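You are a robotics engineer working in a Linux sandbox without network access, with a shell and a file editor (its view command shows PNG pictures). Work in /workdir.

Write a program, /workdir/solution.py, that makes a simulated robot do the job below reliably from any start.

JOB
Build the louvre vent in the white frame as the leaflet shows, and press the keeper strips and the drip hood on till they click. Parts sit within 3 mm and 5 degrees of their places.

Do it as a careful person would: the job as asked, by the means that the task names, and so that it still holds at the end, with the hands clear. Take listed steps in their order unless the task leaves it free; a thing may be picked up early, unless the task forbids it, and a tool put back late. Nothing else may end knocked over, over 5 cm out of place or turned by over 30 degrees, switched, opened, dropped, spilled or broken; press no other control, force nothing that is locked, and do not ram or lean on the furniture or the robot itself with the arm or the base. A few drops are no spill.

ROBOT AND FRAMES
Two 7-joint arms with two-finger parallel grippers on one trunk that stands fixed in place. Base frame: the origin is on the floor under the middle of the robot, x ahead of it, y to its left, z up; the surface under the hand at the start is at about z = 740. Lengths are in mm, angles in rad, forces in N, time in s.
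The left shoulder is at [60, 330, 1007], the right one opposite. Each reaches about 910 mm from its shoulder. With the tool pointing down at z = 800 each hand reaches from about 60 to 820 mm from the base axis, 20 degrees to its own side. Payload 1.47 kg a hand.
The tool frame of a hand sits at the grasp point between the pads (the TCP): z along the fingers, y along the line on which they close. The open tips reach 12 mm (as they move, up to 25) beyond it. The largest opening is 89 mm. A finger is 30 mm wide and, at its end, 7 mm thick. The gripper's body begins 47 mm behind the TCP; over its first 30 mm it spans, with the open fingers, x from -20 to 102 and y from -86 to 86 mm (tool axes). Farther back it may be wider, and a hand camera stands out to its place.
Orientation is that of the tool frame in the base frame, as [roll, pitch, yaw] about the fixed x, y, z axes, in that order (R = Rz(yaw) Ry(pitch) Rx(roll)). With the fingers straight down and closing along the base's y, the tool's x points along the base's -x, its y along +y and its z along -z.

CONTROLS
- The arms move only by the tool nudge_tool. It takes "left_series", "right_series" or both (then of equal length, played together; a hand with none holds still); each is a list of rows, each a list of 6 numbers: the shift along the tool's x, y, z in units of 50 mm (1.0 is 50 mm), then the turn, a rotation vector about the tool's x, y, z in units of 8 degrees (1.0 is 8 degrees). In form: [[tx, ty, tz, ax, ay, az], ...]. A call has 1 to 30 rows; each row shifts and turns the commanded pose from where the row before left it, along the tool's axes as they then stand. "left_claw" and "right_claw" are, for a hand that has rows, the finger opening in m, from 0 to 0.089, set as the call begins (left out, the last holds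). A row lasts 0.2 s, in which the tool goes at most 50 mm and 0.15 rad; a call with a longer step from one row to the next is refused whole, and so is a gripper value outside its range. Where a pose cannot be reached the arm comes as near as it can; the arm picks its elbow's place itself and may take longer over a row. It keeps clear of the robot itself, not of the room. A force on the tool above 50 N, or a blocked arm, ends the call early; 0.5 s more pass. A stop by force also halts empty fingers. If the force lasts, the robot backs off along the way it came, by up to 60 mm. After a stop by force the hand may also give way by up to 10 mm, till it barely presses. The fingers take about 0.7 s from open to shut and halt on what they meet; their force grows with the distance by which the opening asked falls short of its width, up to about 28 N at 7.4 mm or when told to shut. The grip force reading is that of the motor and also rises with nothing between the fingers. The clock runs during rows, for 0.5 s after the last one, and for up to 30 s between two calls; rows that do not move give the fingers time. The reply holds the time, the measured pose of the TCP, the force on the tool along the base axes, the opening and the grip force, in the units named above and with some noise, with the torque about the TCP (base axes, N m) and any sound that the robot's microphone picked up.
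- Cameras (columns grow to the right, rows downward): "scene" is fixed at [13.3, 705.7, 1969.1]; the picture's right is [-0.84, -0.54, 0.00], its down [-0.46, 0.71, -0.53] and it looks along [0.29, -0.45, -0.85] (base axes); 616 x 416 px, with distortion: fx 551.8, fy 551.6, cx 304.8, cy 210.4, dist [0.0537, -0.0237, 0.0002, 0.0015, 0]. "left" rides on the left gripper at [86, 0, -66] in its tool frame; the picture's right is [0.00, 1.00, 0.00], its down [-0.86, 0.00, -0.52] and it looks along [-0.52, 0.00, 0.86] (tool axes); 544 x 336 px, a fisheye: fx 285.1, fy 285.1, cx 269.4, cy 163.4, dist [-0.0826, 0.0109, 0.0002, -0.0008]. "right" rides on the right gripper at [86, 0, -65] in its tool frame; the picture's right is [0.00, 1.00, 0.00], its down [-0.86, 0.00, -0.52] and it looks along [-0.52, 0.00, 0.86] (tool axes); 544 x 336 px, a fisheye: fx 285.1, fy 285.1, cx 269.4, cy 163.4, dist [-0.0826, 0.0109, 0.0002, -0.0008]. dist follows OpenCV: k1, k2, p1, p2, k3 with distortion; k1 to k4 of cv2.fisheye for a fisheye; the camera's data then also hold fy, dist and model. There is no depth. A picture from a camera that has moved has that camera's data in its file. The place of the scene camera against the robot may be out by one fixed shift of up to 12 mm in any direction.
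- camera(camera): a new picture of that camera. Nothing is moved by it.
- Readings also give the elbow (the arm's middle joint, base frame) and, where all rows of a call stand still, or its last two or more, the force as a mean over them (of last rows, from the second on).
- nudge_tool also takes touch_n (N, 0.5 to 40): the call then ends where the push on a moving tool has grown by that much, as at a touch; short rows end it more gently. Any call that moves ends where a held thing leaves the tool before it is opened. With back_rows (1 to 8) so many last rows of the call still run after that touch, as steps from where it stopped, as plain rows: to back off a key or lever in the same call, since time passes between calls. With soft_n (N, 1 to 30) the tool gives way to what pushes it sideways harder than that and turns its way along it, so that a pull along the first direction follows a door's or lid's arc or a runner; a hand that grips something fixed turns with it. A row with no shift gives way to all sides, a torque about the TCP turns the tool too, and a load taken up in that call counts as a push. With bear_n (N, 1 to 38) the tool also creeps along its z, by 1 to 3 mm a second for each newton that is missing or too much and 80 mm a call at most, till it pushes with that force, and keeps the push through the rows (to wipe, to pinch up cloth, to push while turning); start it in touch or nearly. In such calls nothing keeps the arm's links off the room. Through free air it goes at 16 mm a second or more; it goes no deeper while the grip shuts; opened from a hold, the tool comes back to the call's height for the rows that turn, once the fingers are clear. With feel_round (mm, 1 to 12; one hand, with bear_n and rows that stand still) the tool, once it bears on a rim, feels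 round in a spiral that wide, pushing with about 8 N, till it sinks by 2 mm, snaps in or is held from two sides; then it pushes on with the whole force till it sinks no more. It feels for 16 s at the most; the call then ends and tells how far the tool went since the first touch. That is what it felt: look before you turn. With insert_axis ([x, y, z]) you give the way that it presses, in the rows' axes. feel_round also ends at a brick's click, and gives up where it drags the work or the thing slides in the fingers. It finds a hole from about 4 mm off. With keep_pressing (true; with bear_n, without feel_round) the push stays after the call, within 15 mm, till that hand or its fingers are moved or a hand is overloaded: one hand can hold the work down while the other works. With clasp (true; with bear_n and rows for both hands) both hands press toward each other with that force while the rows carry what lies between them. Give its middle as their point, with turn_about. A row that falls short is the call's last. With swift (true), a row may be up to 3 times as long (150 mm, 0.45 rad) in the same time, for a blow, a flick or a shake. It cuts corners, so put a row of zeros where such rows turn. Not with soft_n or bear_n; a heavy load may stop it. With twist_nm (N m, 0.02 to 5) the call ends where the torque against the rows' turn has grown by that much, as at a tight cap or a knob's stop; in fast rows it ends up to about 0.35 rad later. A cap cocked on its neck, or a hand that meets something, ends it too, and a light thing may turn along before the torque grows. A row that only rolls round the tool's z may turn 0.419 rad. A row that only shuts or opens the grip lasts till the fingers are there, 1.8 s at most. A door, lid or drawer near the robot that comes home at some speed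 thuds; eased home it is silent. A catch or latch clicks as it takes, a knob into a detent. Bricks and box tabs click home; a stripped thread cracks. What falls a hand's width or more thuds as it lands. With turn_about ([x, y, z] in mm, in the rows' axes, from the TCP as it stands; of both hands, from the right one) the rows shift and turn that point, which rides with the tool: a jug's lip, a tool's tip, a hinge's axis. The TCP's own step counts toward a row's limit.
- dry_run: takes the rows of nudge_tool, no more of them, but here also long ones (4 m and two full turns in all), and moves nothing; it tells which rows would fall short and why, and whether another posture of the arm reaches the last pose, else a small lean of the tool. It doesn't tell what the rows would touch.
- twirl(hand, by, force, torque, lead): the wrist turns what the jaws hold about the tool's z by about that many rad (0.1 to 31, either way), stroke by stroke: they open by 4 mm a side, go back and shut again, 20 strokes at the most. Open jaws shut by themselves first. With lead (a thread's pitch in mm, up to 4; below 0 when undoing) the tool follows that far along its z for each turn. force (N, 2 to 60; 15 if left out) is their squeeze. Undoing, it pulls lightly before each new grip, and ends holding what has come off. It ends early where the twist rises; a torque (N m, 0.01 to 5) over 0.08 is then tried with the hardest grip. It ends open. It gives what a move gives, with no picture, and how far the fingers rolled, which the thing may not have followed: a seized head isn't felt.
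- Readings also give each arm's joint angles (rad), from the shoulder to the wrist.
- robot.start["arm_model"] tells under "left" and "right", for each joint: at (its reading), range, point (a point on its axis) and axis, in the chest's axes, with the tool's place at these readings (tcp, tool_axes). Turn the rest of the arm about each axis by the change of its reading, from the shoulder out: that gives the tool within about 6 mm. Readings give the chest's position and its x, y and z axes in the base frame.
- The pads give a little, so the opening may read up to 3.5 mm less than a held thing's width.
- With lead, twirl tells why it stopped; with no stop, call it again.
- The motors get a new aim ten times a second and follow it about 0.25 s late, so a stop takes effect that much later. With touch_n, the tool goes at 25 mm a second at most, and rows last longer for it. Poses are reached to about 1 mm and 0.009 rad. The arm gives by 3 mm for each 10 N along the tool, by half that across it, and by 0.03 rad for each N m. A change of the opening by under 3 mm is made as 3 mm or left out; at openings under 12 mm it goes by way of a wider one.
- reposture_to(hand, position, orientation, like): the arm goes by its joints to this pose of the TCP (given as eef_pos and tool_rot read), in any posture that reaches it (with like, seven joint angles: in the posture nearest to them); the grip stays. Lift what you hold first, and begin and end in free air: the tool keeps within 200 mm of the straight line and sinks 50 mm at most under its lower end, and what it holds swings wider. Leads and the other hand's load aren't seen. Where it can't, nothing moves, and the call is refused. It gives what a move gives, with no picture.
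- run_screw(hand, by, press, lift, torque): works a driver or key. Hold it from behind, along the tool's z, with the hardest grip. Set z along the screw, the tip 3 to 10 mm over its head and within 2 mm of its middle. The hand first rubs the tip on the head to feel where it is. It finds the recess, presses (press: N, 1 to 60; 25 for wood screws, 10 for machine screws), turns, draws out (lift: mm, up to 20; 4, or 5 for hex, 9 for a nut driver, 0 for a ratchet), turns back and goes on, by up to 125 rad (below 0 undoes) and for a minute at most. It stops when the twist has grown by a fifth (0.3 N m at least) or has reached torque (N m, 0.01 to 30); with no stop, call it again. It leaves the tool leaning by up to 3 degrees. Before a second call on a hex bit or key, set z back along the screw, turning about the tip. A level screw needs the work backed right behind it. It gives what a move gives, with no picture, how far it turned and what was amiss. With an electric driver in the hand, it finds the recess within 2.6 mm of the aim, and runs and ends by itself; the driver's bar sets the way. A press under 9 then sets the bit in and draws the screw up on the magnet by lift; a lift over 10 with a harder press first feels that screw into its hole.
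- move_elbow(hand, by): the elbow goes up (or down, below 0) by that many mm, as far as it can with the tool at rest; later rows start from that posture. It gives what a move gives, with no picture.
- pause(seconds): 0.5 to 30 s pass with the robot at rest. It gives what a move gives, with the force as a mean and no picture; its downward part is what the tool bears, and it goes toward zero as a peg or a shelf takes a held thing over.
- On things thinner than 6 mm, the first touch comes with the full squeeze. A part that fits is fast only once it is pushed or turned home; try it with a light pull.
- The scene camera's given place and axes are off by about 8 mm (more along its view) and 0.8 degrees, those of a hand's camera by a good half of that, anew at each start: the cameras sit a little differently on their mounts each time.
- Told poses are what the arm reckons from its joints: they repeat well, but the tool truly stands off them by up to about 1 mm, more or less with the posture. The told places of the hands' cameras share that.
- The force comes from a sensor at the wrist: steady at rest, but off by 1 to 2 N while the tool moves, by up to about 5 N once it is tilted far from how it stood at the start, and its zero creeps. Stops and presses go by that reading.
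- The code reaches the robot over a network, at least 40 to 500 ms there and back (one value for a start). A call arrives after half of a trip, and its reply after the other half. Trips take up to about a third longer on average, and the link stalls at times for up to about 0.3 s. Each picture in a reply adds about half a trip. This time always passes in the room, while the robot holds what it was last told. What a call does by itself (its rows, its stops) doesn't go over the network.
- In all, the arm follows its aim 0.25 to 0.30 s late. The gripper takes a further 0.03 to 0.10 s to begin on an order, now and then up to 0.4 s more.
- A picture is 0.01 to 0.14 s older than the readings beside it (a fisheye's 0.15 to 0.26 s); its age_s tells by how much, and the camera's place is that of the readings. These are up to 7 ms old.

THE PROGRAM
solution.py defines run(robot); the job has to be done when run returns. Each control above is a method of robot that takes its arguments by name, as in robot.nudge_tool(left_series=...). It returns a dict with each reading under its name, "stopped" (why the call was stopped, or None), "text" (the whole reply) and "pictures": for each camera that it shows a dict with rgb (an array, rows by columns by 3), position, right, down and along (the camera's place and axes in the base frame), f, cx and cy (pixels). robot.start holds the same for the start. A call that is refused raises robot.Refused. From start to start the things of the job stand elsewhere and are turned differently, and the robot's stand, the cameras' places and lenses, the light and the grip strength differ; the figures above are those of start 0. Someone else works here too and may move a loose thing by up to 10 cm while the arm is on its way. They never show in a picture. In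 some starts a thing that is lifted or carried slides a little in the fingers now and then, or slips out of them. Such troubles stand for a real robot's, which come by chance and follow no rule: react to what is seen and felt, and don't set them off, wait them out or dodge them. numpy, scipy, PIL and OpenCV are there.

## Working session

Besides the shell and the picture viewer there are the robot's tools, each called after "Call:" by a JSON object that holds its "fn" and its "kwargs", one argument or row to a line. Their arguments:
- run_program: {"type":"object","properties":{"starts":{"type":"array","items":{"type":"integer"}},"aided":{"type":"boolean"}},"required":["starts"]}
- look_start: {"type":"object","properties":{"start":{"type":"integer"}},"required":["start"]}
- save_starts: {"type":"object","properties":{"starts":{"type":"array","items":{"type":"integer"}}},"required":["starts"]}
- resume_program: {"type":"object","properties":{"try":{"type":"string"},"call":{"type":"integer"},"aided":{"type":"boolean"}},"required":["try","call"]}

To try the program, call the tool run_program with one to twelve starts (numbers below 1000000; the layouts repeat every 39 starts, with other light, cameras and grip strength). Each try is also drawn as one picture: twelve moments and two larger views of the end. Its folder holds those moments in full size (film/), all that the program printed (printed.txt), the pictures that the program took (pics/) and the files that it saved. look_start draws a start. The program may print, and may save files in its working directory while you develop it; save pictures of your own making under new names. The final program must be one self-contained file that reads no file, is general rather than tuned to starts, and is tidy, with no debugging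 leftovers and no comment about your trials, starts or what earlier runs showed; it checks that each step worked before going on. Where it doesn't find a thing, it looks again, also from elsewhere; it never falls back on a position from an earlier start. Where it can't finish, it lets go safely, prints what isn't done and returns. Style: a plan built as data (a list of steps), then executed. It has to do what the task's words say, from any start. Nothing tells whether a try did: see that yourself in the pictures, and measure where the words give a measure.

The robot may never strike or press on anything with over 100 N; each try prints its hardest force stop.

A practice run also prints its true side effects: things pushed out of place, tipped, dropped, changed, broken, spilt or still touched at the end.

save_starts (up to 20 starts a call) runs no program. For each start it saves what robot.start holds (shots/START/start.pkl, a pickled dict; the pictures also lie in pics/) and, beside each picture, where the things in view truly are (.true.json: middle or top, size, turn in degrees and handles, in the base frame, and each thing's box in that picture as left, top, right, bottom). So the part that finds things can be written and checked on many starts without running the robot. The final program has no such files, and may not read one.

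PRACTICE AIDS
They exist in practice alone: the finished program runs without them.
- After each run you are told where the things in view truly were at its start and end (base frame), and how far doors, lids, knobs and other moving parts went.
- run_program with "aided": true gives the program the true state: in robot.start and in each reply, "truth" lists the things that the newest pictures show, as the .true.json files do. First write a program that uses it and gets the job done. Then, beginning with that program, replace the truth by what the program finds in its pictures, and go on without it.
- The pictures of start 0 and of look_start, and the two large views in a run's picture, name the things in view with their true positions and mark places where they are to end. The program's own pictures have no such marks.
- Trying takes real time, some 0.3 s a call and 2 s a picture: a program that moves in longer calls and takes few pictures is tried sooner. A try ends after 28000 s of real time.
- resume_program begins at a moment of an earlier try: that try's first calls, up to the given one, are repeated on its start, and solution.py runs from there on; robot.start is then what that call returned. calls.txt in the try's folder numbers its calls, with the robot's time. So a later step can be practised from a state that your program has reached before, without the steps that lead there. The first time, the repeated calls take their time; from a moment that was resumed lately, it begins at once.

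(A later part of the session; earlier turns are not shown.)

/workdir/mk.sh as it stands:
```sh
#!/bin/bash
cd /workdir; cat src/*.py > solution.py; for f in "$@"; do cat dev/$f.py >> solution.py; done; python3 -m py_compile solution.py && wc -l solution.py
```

Call:
{"fn": "run_program", "kwargs": {
  "starts": [13,16,23,27,36,8,10,31],
  "aided": true
}}

```text
start 13: the program ran to its end; ended at 1208 s after 646 calls; force stops 0; side effects: none; picture: runs/070_start13/film.png
truly, at the start (base frame, mm): insect screen middle [484.0, -484.0, 748.0], turned -32.0 degrees; black slat comb middle [481.0, -226.0, 767.0], turned -90.0 degrees; black slat comb middle [481.0, -278.0, 767.0], turned -90.0 degrees; louvre slat middle [381.0, 205.0, 764.0], turned -90.0 degrees; louvre slat middle [411.0, 205.0, 764.0], turned -90.0 degrees; louvre slat middle [441.0, 205.0, 764.0], turned -90.0 degrees; louvre slat middle [471.0, 205.0, 764.0], turned -90.0 degrees; louvre slat middle [501.0, 205.0, 764.0], turned -90.0 degrees; louvre slat middle [531.0, 205.0, 764.0], turned -90.0 degrees; louvre slat middle [561.0, 205.0, 764.0], turned -90.0 degrees; white keeper strip middle [611.0, 207.0, 746.0], turned 9.0 degrees; white keeper strip middle [682.0, 141.0, 746.0], turned 10.0 degrees; drip hood middle [757.0, -356.0, 747.0], turned 115.0 degrees; label middle [529.0, 465.0, 815.0], turned -90.0 degrees; label feeder middle [567.0, 465.0, 777.0], turned -90.0 degrees
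truly, at the end (base frame, mm): insect screen middle [515.0, -65.0, 761.0], turned 90.0 degrees; black slat comb middle [517.0, 23.0, 776.0], turned -90.0 degrees; black slat comb middle [516.0, -154.0, 776.0], turned -90.0 degrees; louvre slat middle [439.0, -66.0, 779.0], turned -90.0 degrees; louvre slat middle [574.0, -65.0, 779.0], turned 90.0 degrees; louvre slat middle [601.0, -66.0, 779.0], turned 90.0 degrees; louvre slat middle [547.0, -65.0, 779.0], turned -90.0 degrees; louvre slat middle [520.0, -65.0, 779.0], turned 90.0 degrees; louvre slat middle [493.0, -65.0, 779.0], turned 90.0 degrees; louvre slat middle [466.0, -65.0, 779.0], turned -90.0 degrees; white keeper strip middle [516.0, -154.0, 803.0], turned 90.0 degrees; white keeper strip middle [517.0, 23.0, 803.0], turned 90.0 degrees; drip hood middle [632.0, -65.0, 796.0], turned -90.0 degrees; label middle [529.0, 465.0, 815.0], turned -90.0 degrees; mailer right front ear middle [387.0, 670.0, 741.0], turned to -0.0 degrees (shut 90.0, open 0.0); mailer right inner wall middle [471.0, 597.0, 741.0], turned to 0.0 degrees (shut 90.0, open 0.0)
truly, parts that move: mailer right front ear turns from 90 (shut) to 0 (open) degrees: -0 at the start, -0 to -0 on the way, -0 at the end; mailer right inner wall turns from 90 (shut) to 0 (open) degrees: 0 at the start, 0 to 0 on the way, 0 at the end
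The louvre vent is built.

start 16: the program ran to its end; ended at 1202 s after 674 calls; force stops 0; side effects: none; picture: runs/070_start16/film.png
truly, at the start (base frame, mm): insect screen middle [561.0, -251.0, 748.0], turned -97.0 degrees; black slat comb middle [581.0, -76.0, 767.0], turned -90.0 degrees; black slat comb middle [581.0, -128.0, 767.0], turned -90.0 degrees; louvre slat middle [481.0, 355.0, 764.0], turned -90.0 degrees; louvre slat middle [511.0, 355.0, 764.0], turned -90.0 degrees; louvre slat middle [541.0, 355.0, 764.0], turned -90.0 degrees; louvre slat middle [571.0, 355.0, 764.0], turned -90.0 degrees; louvre slat middle [601.0, 355.0, 764.0], turned -90.0 degrees; louvre slat middle [631.0, 355.0, 764.0], turned -90.0 degrees; louvre slat middle [661.0, 355.0, 764.0], turned -90.0 degrees; white keeper strip middle [722.0, 398.0, 746.0], turned -3.0 degrees; white keeper strip middle [849.0, 430.0, 746.0], turned -48.0 degrees; drip hood middle [772.0, -155.0, 747.0], turned -143.0 degrees
truly, at the end (base frame, mm): insect screen middle [616.0, 86.0, 761.0], turned 90.0 degrees; black slat comb middle [617.0, 173.0, 776.0], turned -90.0 degrees; black slat comb middle [616.0, -3.0, 776.0], turned -90.0 degrees; louvre slat middle [620.0, 84.0, 779.0], turned 90.0 degrees; louvre slat middle [701.0, 86.0, 779.0], turned 90.0 degrees; louvre slat middle [674.0, 85.0, 779.0], turned 90.0 degrees; louvre slat middle [647.0, 85.0, 779.0], turned 90.0 degrees; louvre slat middle [566.0, 86.0, 779.0], turned -90.0 degrees; louvre slat middle [593.0, 85.0, 779.0], turned -90.0 degrees; louvre slat middle [539.0, 85.0, 779.0], turned 90.0 degrees; white keeper strip middle [617.0, 173.0, 803.0], turned 90.0 degrees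; white keeper strip middle [616.0, -3.0, 803.0], turned -90.0 degrees; drip hood middle [732.0, 85.0, 796.0], turned -90.0 degrees; label middle [629.0, 615.0, 815.0], turned -90.0 degrees
truly, parts that move: mailer right inner wall turns from 90 (shut) to 0 (open) degrees: 0 at the start, 0 to 0 on the way, 0 at the end; mailer right lid wing turns from 90 (shut) to 0 (open) degrees: 0 at the start, 0 to 0 on the way, 0 at the end
The louvre vent is built.

start 23: the program ran to its end; ended at 1390 s after 797 calls; force stops 0; side effects: none; picture: runs/070_start23/film.png
truly, at the start (base frame, mm): insect screen middle [510.0, -434.0, 748.0], turned -151.0 degrees; black slat comb middle [531.0, -176.0, 767.0], turned -90.0 degrees; black slat comb middle [656.0, -315.0, 763.0], turned -178.0 degrees; louvre slat middle [431.0, 255.0, 764.0], turned -90.0 degrees; louvre slat middle [461.0, 255.0, 764.0], turned -90.0 degrees; louvre slat middle [491.0, 255.0, 764.0], turned -90.0 degrees; louvre slat middle [521.0, 255.0, 764.0], turned -90.0 degrees; louvre slat middle [551.0, 255.0, 764.0], turned -90.0 degrees; louvre slat middle [581.0, 255.0, 764.0], turned -90.0 degrees; louvre slat middle [611.0, 255.0, 764.0], turned -90.0 degrees; white keeper strip middle [662.0, 292.0, 746.0], turned 2.0 degrees; white keeper strip middle [803.0, 295.0, 746.0], turned 75.0 degrees; drip hood middle [764.0, -332.0, 747.0], turned 29.0 degrees; label middle [579.0, 515.0, 815.0], turned -90.0 degrees; label feeder middle [617.0, 515.0, 777.0], turned -90.0 degrees
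truly, at the end (base frame, mm): insect screen middle [567.0, -15.0, 761.0], turned -90.0 degrees; black slat comb middle [566.0, -104.0, 776.0], turned -90.0 degrees; black slat comb middle [566.0, 73.0, 776.0], turned -90.0 degrees; louvre slat middle [542.0, -14.0, 779.0], turned -90.0 degrees; louvre slat middle [596.0, -16.0, 779.0], turned -90.0 degrees; louvre slat middle [650.0, -16.0, 779.0], turned 90.0 degrees; louvre slat middle [623.0, -16.0, 779.0], turned -90.0 degrees; louvre slat middle [569.0, -15.0, 779.0], turned -90.0 degrees; louvre slat middle [515.0, -16.0, 779.0], turned 90.0 degrees; louvre slat middle [488.0, -15.0, 779.0], turned 90.0 degrees; white keeper strip middle [566.0, 73.0, 803.0], turned 90.0 degrees; white keeper strip middle [566.0, -104.0, 803.0], turned 90.0 degrees; drip hood middle [682.0, -15.0, 796.0], turned -90.0 degrees; mailer right front ear middle [437.0, 720.0, 741.0], turned to -0.0 degrees (shut 90.0, open 0.0)
truly, parts that move: mailer right front ear turns from 90 (shut) to 0 (open) degrees: -0 at the start, -0 to -0 on the way, -0 at the end; mailer right inner wall turns from 90 (shut) to 0 (open) degrees: 0 at the start, 0 to 0 on the way, 0 at the end
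The louvre vent is built.

start 27: the program ran to its end; ended at 1636 s after 895 calls; force stops 0; side effects: none; picture: runs/070_start27/film.png
truly, at the start (base frame, mm): insect screen middle [514.0, -388.0, 748.0], turned 125.0 degrees; black slat comb middle [531.0, -126.0, 767.0], turned -90.0 degrees; black slat comb middle [531.0, -178.0, 767.0], turned -90.0 degrees; louvre slat middle [431.0, 305.0, 764.0], turned -90.0 degrees; louvre slat middle [461.0, 305.0, 764.0], turned -90.0 degrees; louvre slat middle [491.0, 305.0, 764.0], turned -90.0 degrees; louvre slat middle [521.0, 305.0, 764.0], turned -90.0 degrees; louvre slat middle [551.0, 305.0, 764.0], turned -90.0 degrees; louvre slat middle [581.0, 305.0, 764.0], turned -90.0 degrees; louvre slat middle [611.0, 305.0, 764.0], turned -90.0 degrees; white keeper strip middle [665.0, 322.0, 746.0], turned -3.0 degrees; white keeper strip middle [818.0, 394.0, 746.0], turned -13.0 degrees; drip hood middle [782.0, -321.0, 747.0], turned -13.0 degrees; label middle [579.0, 565.0, 815.0], turned -90.0 degrees
truly, at the end (base frame, mm): insect screen middle [567.0, 35.0, 761.0], turned -90.0 degrees; black slat comb middle [567.0, 123.0, 776.0], turned -90.0 degrees; black slat comb middle [567.0, -54.0, 776.0], turned -90.0 degrees; louvre slat middle [489.0, 35.0, 779.0], turned 90.0 degrees; louvre slat middle [597.0, 35.0, 779.0], turned -90.0 degrees; louvre slat middle [543.0, 36.0, 779.0], turned -90.0 degrees; louvre slat middle [651.0, 34.0, 779.0], turned -90.0 degrees; louvre slat middle [570.0, 34.0, 779.0], turned -90.0 degrees; louvre slat middle [516.0, 35.0, 779.0], turned 90.0 degrees; louvre slat middle [624.0, 34.0, 779.0], turned 90.0 degrees; white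 keeper strip middle [567.0, 123.0, 803.0], turned -90.0 degrees; white keeper strip middle [567.0, -54.0, 803.0], turned -90.0 degrees; drip hood middle [682.0, 35.0, 796.0], turned -90.0 degrees; label middle [579.0, 565.0, 815.0], turned -90.0 degrees; mailer right front ear middle [437.0, 770.0, 741.0], turned to -0.0 degrees (shut 90.0, open 0.0); mailer right inner wall middle [521.0, 697.0, 741.0], turned to 0.0 degrees (shut 90.0, open 0.0)
truly, parts that move: mailer right front ear turns from 90 (shut) to 0 (open) degrees: -0 at the start, -0 to -0 on the way, -0 at the end; mailer right inner wall turns from 90 (shut) to 0 (open) degrees: 0 at the start, 0 to 0 on the way, 0 at the end; mailer right lid wing turns from 90 (shut) to 0 (open) degrees: 0 at the start, 0 to 0 on the way, 0 at the end
The louvre vent is built.

start 36: the program ran to its end; ended at 1288 s after 690 calls; force stops 0; side effects: none; picture: runs/070_start36/film.png
truly, at the start (base frame, mm): insect screen middle [441.0, -347.0, 748.0], turned 57.0 degrees; black slat comb middle [431.0, -126.0, 767.0], turned -90.0 degrees; black slat comb middle [431.0, -178.0, 767.0], turned -90.0 degrees; louvre slat middle [331.0, 305.0, 764.0], turned -90.0 degrees; louvre slat middle [361.0, 305.0, 764.0], turned -90.0 degrees; louvre slat middle [391.0, 305.0, 764.0], turned -90.0 degrees; louvre slat middle [421.0, 305.0, 764.0], turned -90.0 degrees; louvre slat middle [451.0, 305.0, 764.0], turned -90.0 degrees; louvre slat middle [481.0, 305.0, 764.0], turned -90.0 degrees; louvre slat middle [511.0, 305.0, 764.0], turned -90.0 degrees; white keeper strip middle [554.0, 290.0, 746.0], turned 1.0 degrees; white keeper strip middle [660.0, 218.0, 746.0], turned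 -7.0 degrees; drip hood middle [685.0, -286.0, 747.0], turned 151.0 degrees
truly, at the end (base frame, mm): insect screen middle [466.0, 34.0, 761.0], turned -90.0 degrees; black slat comb middle [466.0, -54.0, 776.0], turned -90.0 degrees; black slat comb middle [466.0, 123.0, 776.0], turned -90.0 degrees; louvre slat middle [388.0, 34.0, 779.0], turned 90.0 degrees; louvre slat middle [550.0, 34.0, 779.0], turned 90.0 degrees; louvre slat middle [523.0, 35.0, 779.0], turned 90.0 degrees; louvre slat middle [469.0, 34.0, 779.0], turned 90.0 degrees; louvre slat middle [442.0, 34.0, 779.0], turned -90.0 degrees; louvre slat middle [415.0, 35.0, 779.0], turned -90.0 degrees; louvre slat middle [496.0, 34.0, 779.0], turned -90.0 degrees; white keeper strip middle [466.0, -54.0, 803.0], turned 90.0 degrees; white keeper strip middle [466.0, 123.0, 803.0], turned -90.0 degrees; drip hood middle [582.0, 35.0, 796.0], turned -90.0 degrees; label middle [479.0, 565.0, 815.0], turned -90.0 degrees; label feeder middle [517.0, 565.0, 777.0], turned -90.0 degrees; mailer right inner wall middle [421.0, 697.0, 741.0], turned to 0.0 degrees (shut 90.0, open 0.0)
truly, parts that move: mailer right inner wall turns from 90 (shut) to 0 (open) degrees: 0 at the start, 0 to 0 on the way, 0 at the end; mailer right lid wing turns from 90 (shut) to 0 (open) degrees: 0 at the start, 0 to 0 on the way, 0 at the end
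The louvre vent is built.

start 8: the program ran to its end; ended at 1354 s after 718 calls; force stops 0; side effects: none; picture: runs/070_start8/film.png
truly, at the start (base frame, mm): insect screen middle [518.0, -367.0, 748.0], turned 85.0 degrees; black slat comb middle [481.0, -176.0, 767.0], turned -90.0 degrees; black slat comb middle [481.0, -228.0, 767.0], turned -90.0 degrees; louvre slat middle [381.0, 255.0, 764.0], turned -90.0 degrees; louvre slat middle [411.0, 255.0, 764.0], turned -90.0 degrees; louvre slat middle [441.0, 255.0, 764.0], turned -90.0 degrees; louvre slat middle [471.0, 255.0, 764.0], turned -90.0 degrees; louvre slat middle [501.0, 255.0, 764.0], turned -90.0 degrees; louvre slat middle [531.0, 255.0, 764.0], turned -90.0 degrees; louvre slat middle [561.0, 255.0, 764.0], turned -90.0 degrees; white keeper strip middle [619.0, 256.0, 746.0], turned 3.0 degrees; white keeper strip middle [690.0, 304.0, 746.0], turned -7.0 degrees; drip hood middle [781.0, -325.0, 747.0], turned -2.0 degrees; label middle [529.0, 515.0, 815.0], turned -90.0 degrees; label feeder middle [567.0, 515.0, 777.0], turned -90.0 degrees
truly, at the end (base frame, mm): insect screen middle [516.0, -15.0, 761.0], turned 90.0 degrees; black slat comb middle [516.0, 73.0, 776.0], turned -90.0 degrees; black slat comb middle [516.0, -104.0, 776.0], turned -90.0 degrees; louvre slat middle [519.0, -15.0, 779.0], turned 90.0 degrees; louvre slat middle [573.0, -16.0, 779.0], turned -90.0 degrees; louvre slat middle [600.0, -14.0, 779.0], turned 90.0 degrees; louvre slat middle [546.0, -16.0, 779.0], turned -90.0 degrees; louvre slat middle [492.0, -15.0, 779.0], turned 90.0 degrees; louvre slat middle [465.0, -16.0, 779.0], turned -90.0 degrees; louvre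 slat middle [438.0, -16.0, 779.0], turned -90.0 degrees; white keeper strip middle [516.0, 73.0, 803.0], turned 90.0 degrees; white keeper strip middle [516.0, -104.0, 803.0], turned 90.0 degrees; drip hood middle [632.0, -15.0, 796.0], turned -90.0 degrees; label middle [529.0, 515.0, 815.0], turned -90.0 degrees; mailer right front ear middle [387.0, 720.0, 741.0], turned to -0.0 degrees (shut 90.0, open 0.0); mailer right inner wall middle [471.0, 647.0, 741.0], turned to 0.0 degrees (shut 90.0, open 0.0)
truly, parts that move: mailer right front ear turns from 90 (shut) to 0 (open) degrees: -0 at the start, -0 to -0 on the way, -0 at the end; mailer right inner wall turns from 90 (shut) to 0 (open) degrees: 0 at the start, 0 to 0 on the way, 0 at the end; mailer right wall top turns from 90 (shut) to 0 (open) degrees: 0 at the start, 0 to 0 on the way, 0 at the end; mailer right outer wall turns from 90 (shut) to 0 (open) degrees: 0 at the start, 0 to 0 on the way, 0 at the end
The louvre vent is built.

start 10: the program ran to its end; ended at 1350 s after 706 calls; force stops 0; side effects: none; picture: runs/070_start10/film.png
truly, at the start (base frame, mm): insect screen middle [485.0, -402.0, 748.0], turned 115.0 degrees; black slat comb middle [481.0, -176.0, 767.0], turned -90.0 degrees; black slat comb middle [481.0, -228.0, 767.0], turned -90.0 degrees; louvre slat middle [381.0, 255.0, 764.0], turned -90.0 degrees; louvre slat middle [411.0, 255.0, 764.0], turned -90.0 degrees; louvre slat middle [441.0, 255.0, 764.0], turned -90.0 degrees; louvre slat middle [471.0, 255.0, 764.0], turned -90.0 degrees; louvre slat middle [501.0, 255.0, 764.0], turned -90.0 degrees; louvre slat middle [531.0, 255.0, 764.0], turned -90.0 degrees; louvre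 slat middle [561.0, 255.0, 764.0], turned -90.0 degrees; white keeper strip middle [612.0, 237.0, 746.0], turned -9.0 degrees; white keeper strip middle [678.0, 258.0, 746.0], turned -4.0 degrees; drip hood middle [669.0, -282.0, 747.0], turned -74.0 degrees; label middle [529.0, 515.0, 815.0], turned -90.0 degrees; label feeder middle [567.0, 515.0, 777.0], turned -90.0 degrees
truly, at the end (base frame, mm): insect screen middle [516.0, -14.0, 761.0], turned -90.0 degrees; black slat comb middle [516.0, 74.0, 776.0], turned -90.0 degrees; black slat comb middle [517.0, -104.0, 776.0], turned -90.0 degrees; louvre slat middle [492.0, -15.0, 779.0], turned 90.0 degrees; louvre slat middle [600.0, -16.0, 779.0], turned -90.0 degrees; louvre slat middle [546.0, -16.0, 779.0], turned 90.0 degrees; louvre slat middle [573.0, -15.0, 779.0], turned 90.0 degrees; louvre slat middle [519.0, -16.0, 779.0], turned 90.0 degrees; louvre slat middle [465.0, -16.0, 779.0], turned -90.0 degrees; louvre slat middle [438.0, -15.0, 779.0], turned -90.0 degrees; white keeper strip middle [517.0, -104.0, 803.0], turned 90.0 degrees; white keeper strip middle [516.0, 74.0, 803.0], turned -90.0 degrees; drip hood middle [632.0, -15.0, 796.0], turned -90.0 degrees; label middle [529.0, 515.0, 815.0], turned -90.0 degrees; mailer right front ear middle [387.0, 720.0, 741.0], turned to -0.0 degrees (shut 90.0, open 0.0); mailer right inner wall middle [471.0, 647.0, 741.0], turned to 0.0 degrees (shut 90.0, open 0.0)
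truly, parts that move: mailer right front ear turns from 90 (shut) to 0 (open) degrees: -0 at the start, -0 to -0 on the way, -0 at the end; mailer right inner wall turns from 90 (shut) to 0 (open) degrees: 0 at the start, 0 to 0 on the way, 0 at the end; mailer right wall top turns from 90 (shut) to 0 (open) degrees: 0 at the start, 0 to 0 on the way, 0 at the end
The louvre vent is built.

start 31: the program ran to its end; ended at 1165 s after 650 calls; force stops 0; side effects: none; picture: runs/070_start31/film.png
truly, at the start (base frame, mm): insect screen middle [496.0, -337.0, 748.0], turned -127.0 degrees; black slat comb middle [481.0, -76.0, 767.0], turned -90.0 degrees; black slat comb middle [481.0, -128.0, 767.0], turned -90.0 degrees; louvre slat middle [381.0, 355.0, 764.0], turned -90.0 degrees; louvre slat middle [411.0, 355.0, 764.0], turned -90.0 degrees; louvre slat middle [441.0, 355.0, 764.0], turned -90.0 degrees; louvre slat middle [471.0, 355.0, 764.0], turned -90.0 degrees; louvre slat middle [501.0, 355.0, 764.0], turned -90.0 degrees; louvre slat middle [531.0, 355.0, 764.0], turned -90.0 degrees; louvre slat middle [561.0, 355.0, 764.0], turned -90.0 degrees; white keeper strip middle [605.0, 347.0, 746.0], turned -2.0 degrees; white keeper strip middle [745.0, 378.0, 746.0], turned -107.0 degrees; drip hood middle [753.0, -211.0, 747.0], turned -166.0 degrees
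truly, at the end (base frame, mm): insect screen middle [516.0, 84.0, 761.0], turned -90.0 degrees; black slat comb middle [517.0, 173.0, 776.0], turned -90.0 degrees; black slat comb middle [517.0, -4.0, 776.0], turned -90.0 degrees; louvre slat middle [439.0, 84.0, 779.0], turned 90.0 degrees; louvre slat middle [574.0, 85.0, 779.0], turned -90.0 degrees; louvre slat middle [601.0, 86.0, 779.0], turned -90.0 degrees; louvre slat middle [493.0, 84.0, 779.0], turned 90.0 degrees; louvre slat middle [520.0, 84.0, 779.0], turned 90.0 degrees; louvre slat middle [547.0, 85.0, 779.0], turned 90.0 degrees; louvre slat middle [466.0, 84.0, 779.0], turned -90.0 degrees; white keeper strip middle [517.0, 173.0, 803.0], turned 90.0 degrees; white keeper strip middle [517.0, -4.0, 803.0], turned 90.0 degrees; drip hood middle [632.0, 85.0, 796.0], turned -90.0 degrees; label middle [529.0, 615.0, 815.0], turned -90.0 degrees; label feeder middle [567.0, 615.0, 777.0], turned -90.0 degrees; mailer right inner wall middle [471.0, 747.0, 741.0], turned to 0.0 degrees (shut 90.0, open 0.0)
truly, parts that move: mailer right inner wall turns from 90 (shut) to 0 (open) degrees: 0 at the start, 0 to 0 on the way, 0 at the end
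The louvre vent is built.
```

```bash
cd /workdir; grep -h "stroke 0 N" runs/070_*/log.txt | grep "\[ *-\?55\." | awk '{print $6}' | sort -n | uniq -c | tr '\n' ';'; echo; grep -h TROUBLE runs/070_*/log.txt | cut -c5- | sed 's/^ *//' | sort | uniq -c; cp -r src src_ok11; ./mk.sh; cp solution.py tmp/clean_071.py; python3 -m pyflakes solution.py 2>&1 | head; grep -n "truth\|open(\|pickle\|log(" solution.py
```

```text
      1 -1.1;      2 -1.0;      1 -0.6;      4 -0.3;      6 -0.2;     12 -0.1;      8 -0.0;      5 0.0;     10 0.1;      3 0.2;
     32 TROUBLE in attempt dropped
      1 TROUBLE in attempt the slat has been lost
      1 TROUBLE in close_on the left hand does not get hold of the keeper strip
      1 TROUBLE in close_on the left hand does not get hold of the slat
      1 TROUBLE in close_on the right hand does not get hold of the slat
      1 TROUBLE in hand_over the part has slipped in the fingers
      1 TROUBLE in pick_up the left hand was stopped: stopped in row 3 (left hand): the held thing left the tool; the commanded pose is now the measured one
      1 TROUBLE in pick_up the left hand was stopped: stopped in row 5 (left hand): the held thing left the tool; the commanded pose is now the measured one
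      2 TROUBLE in pick_up the slat is stuck
1934 solution.py
python3.13: No module named pyflakes
281:    tone = np.c_[np.log(colours).mean(1) / 0.1, np.log(colours[:, 0] / colours[:, 2]) / 0.04]
525:        tone = np.log(colour + 0.15)
```

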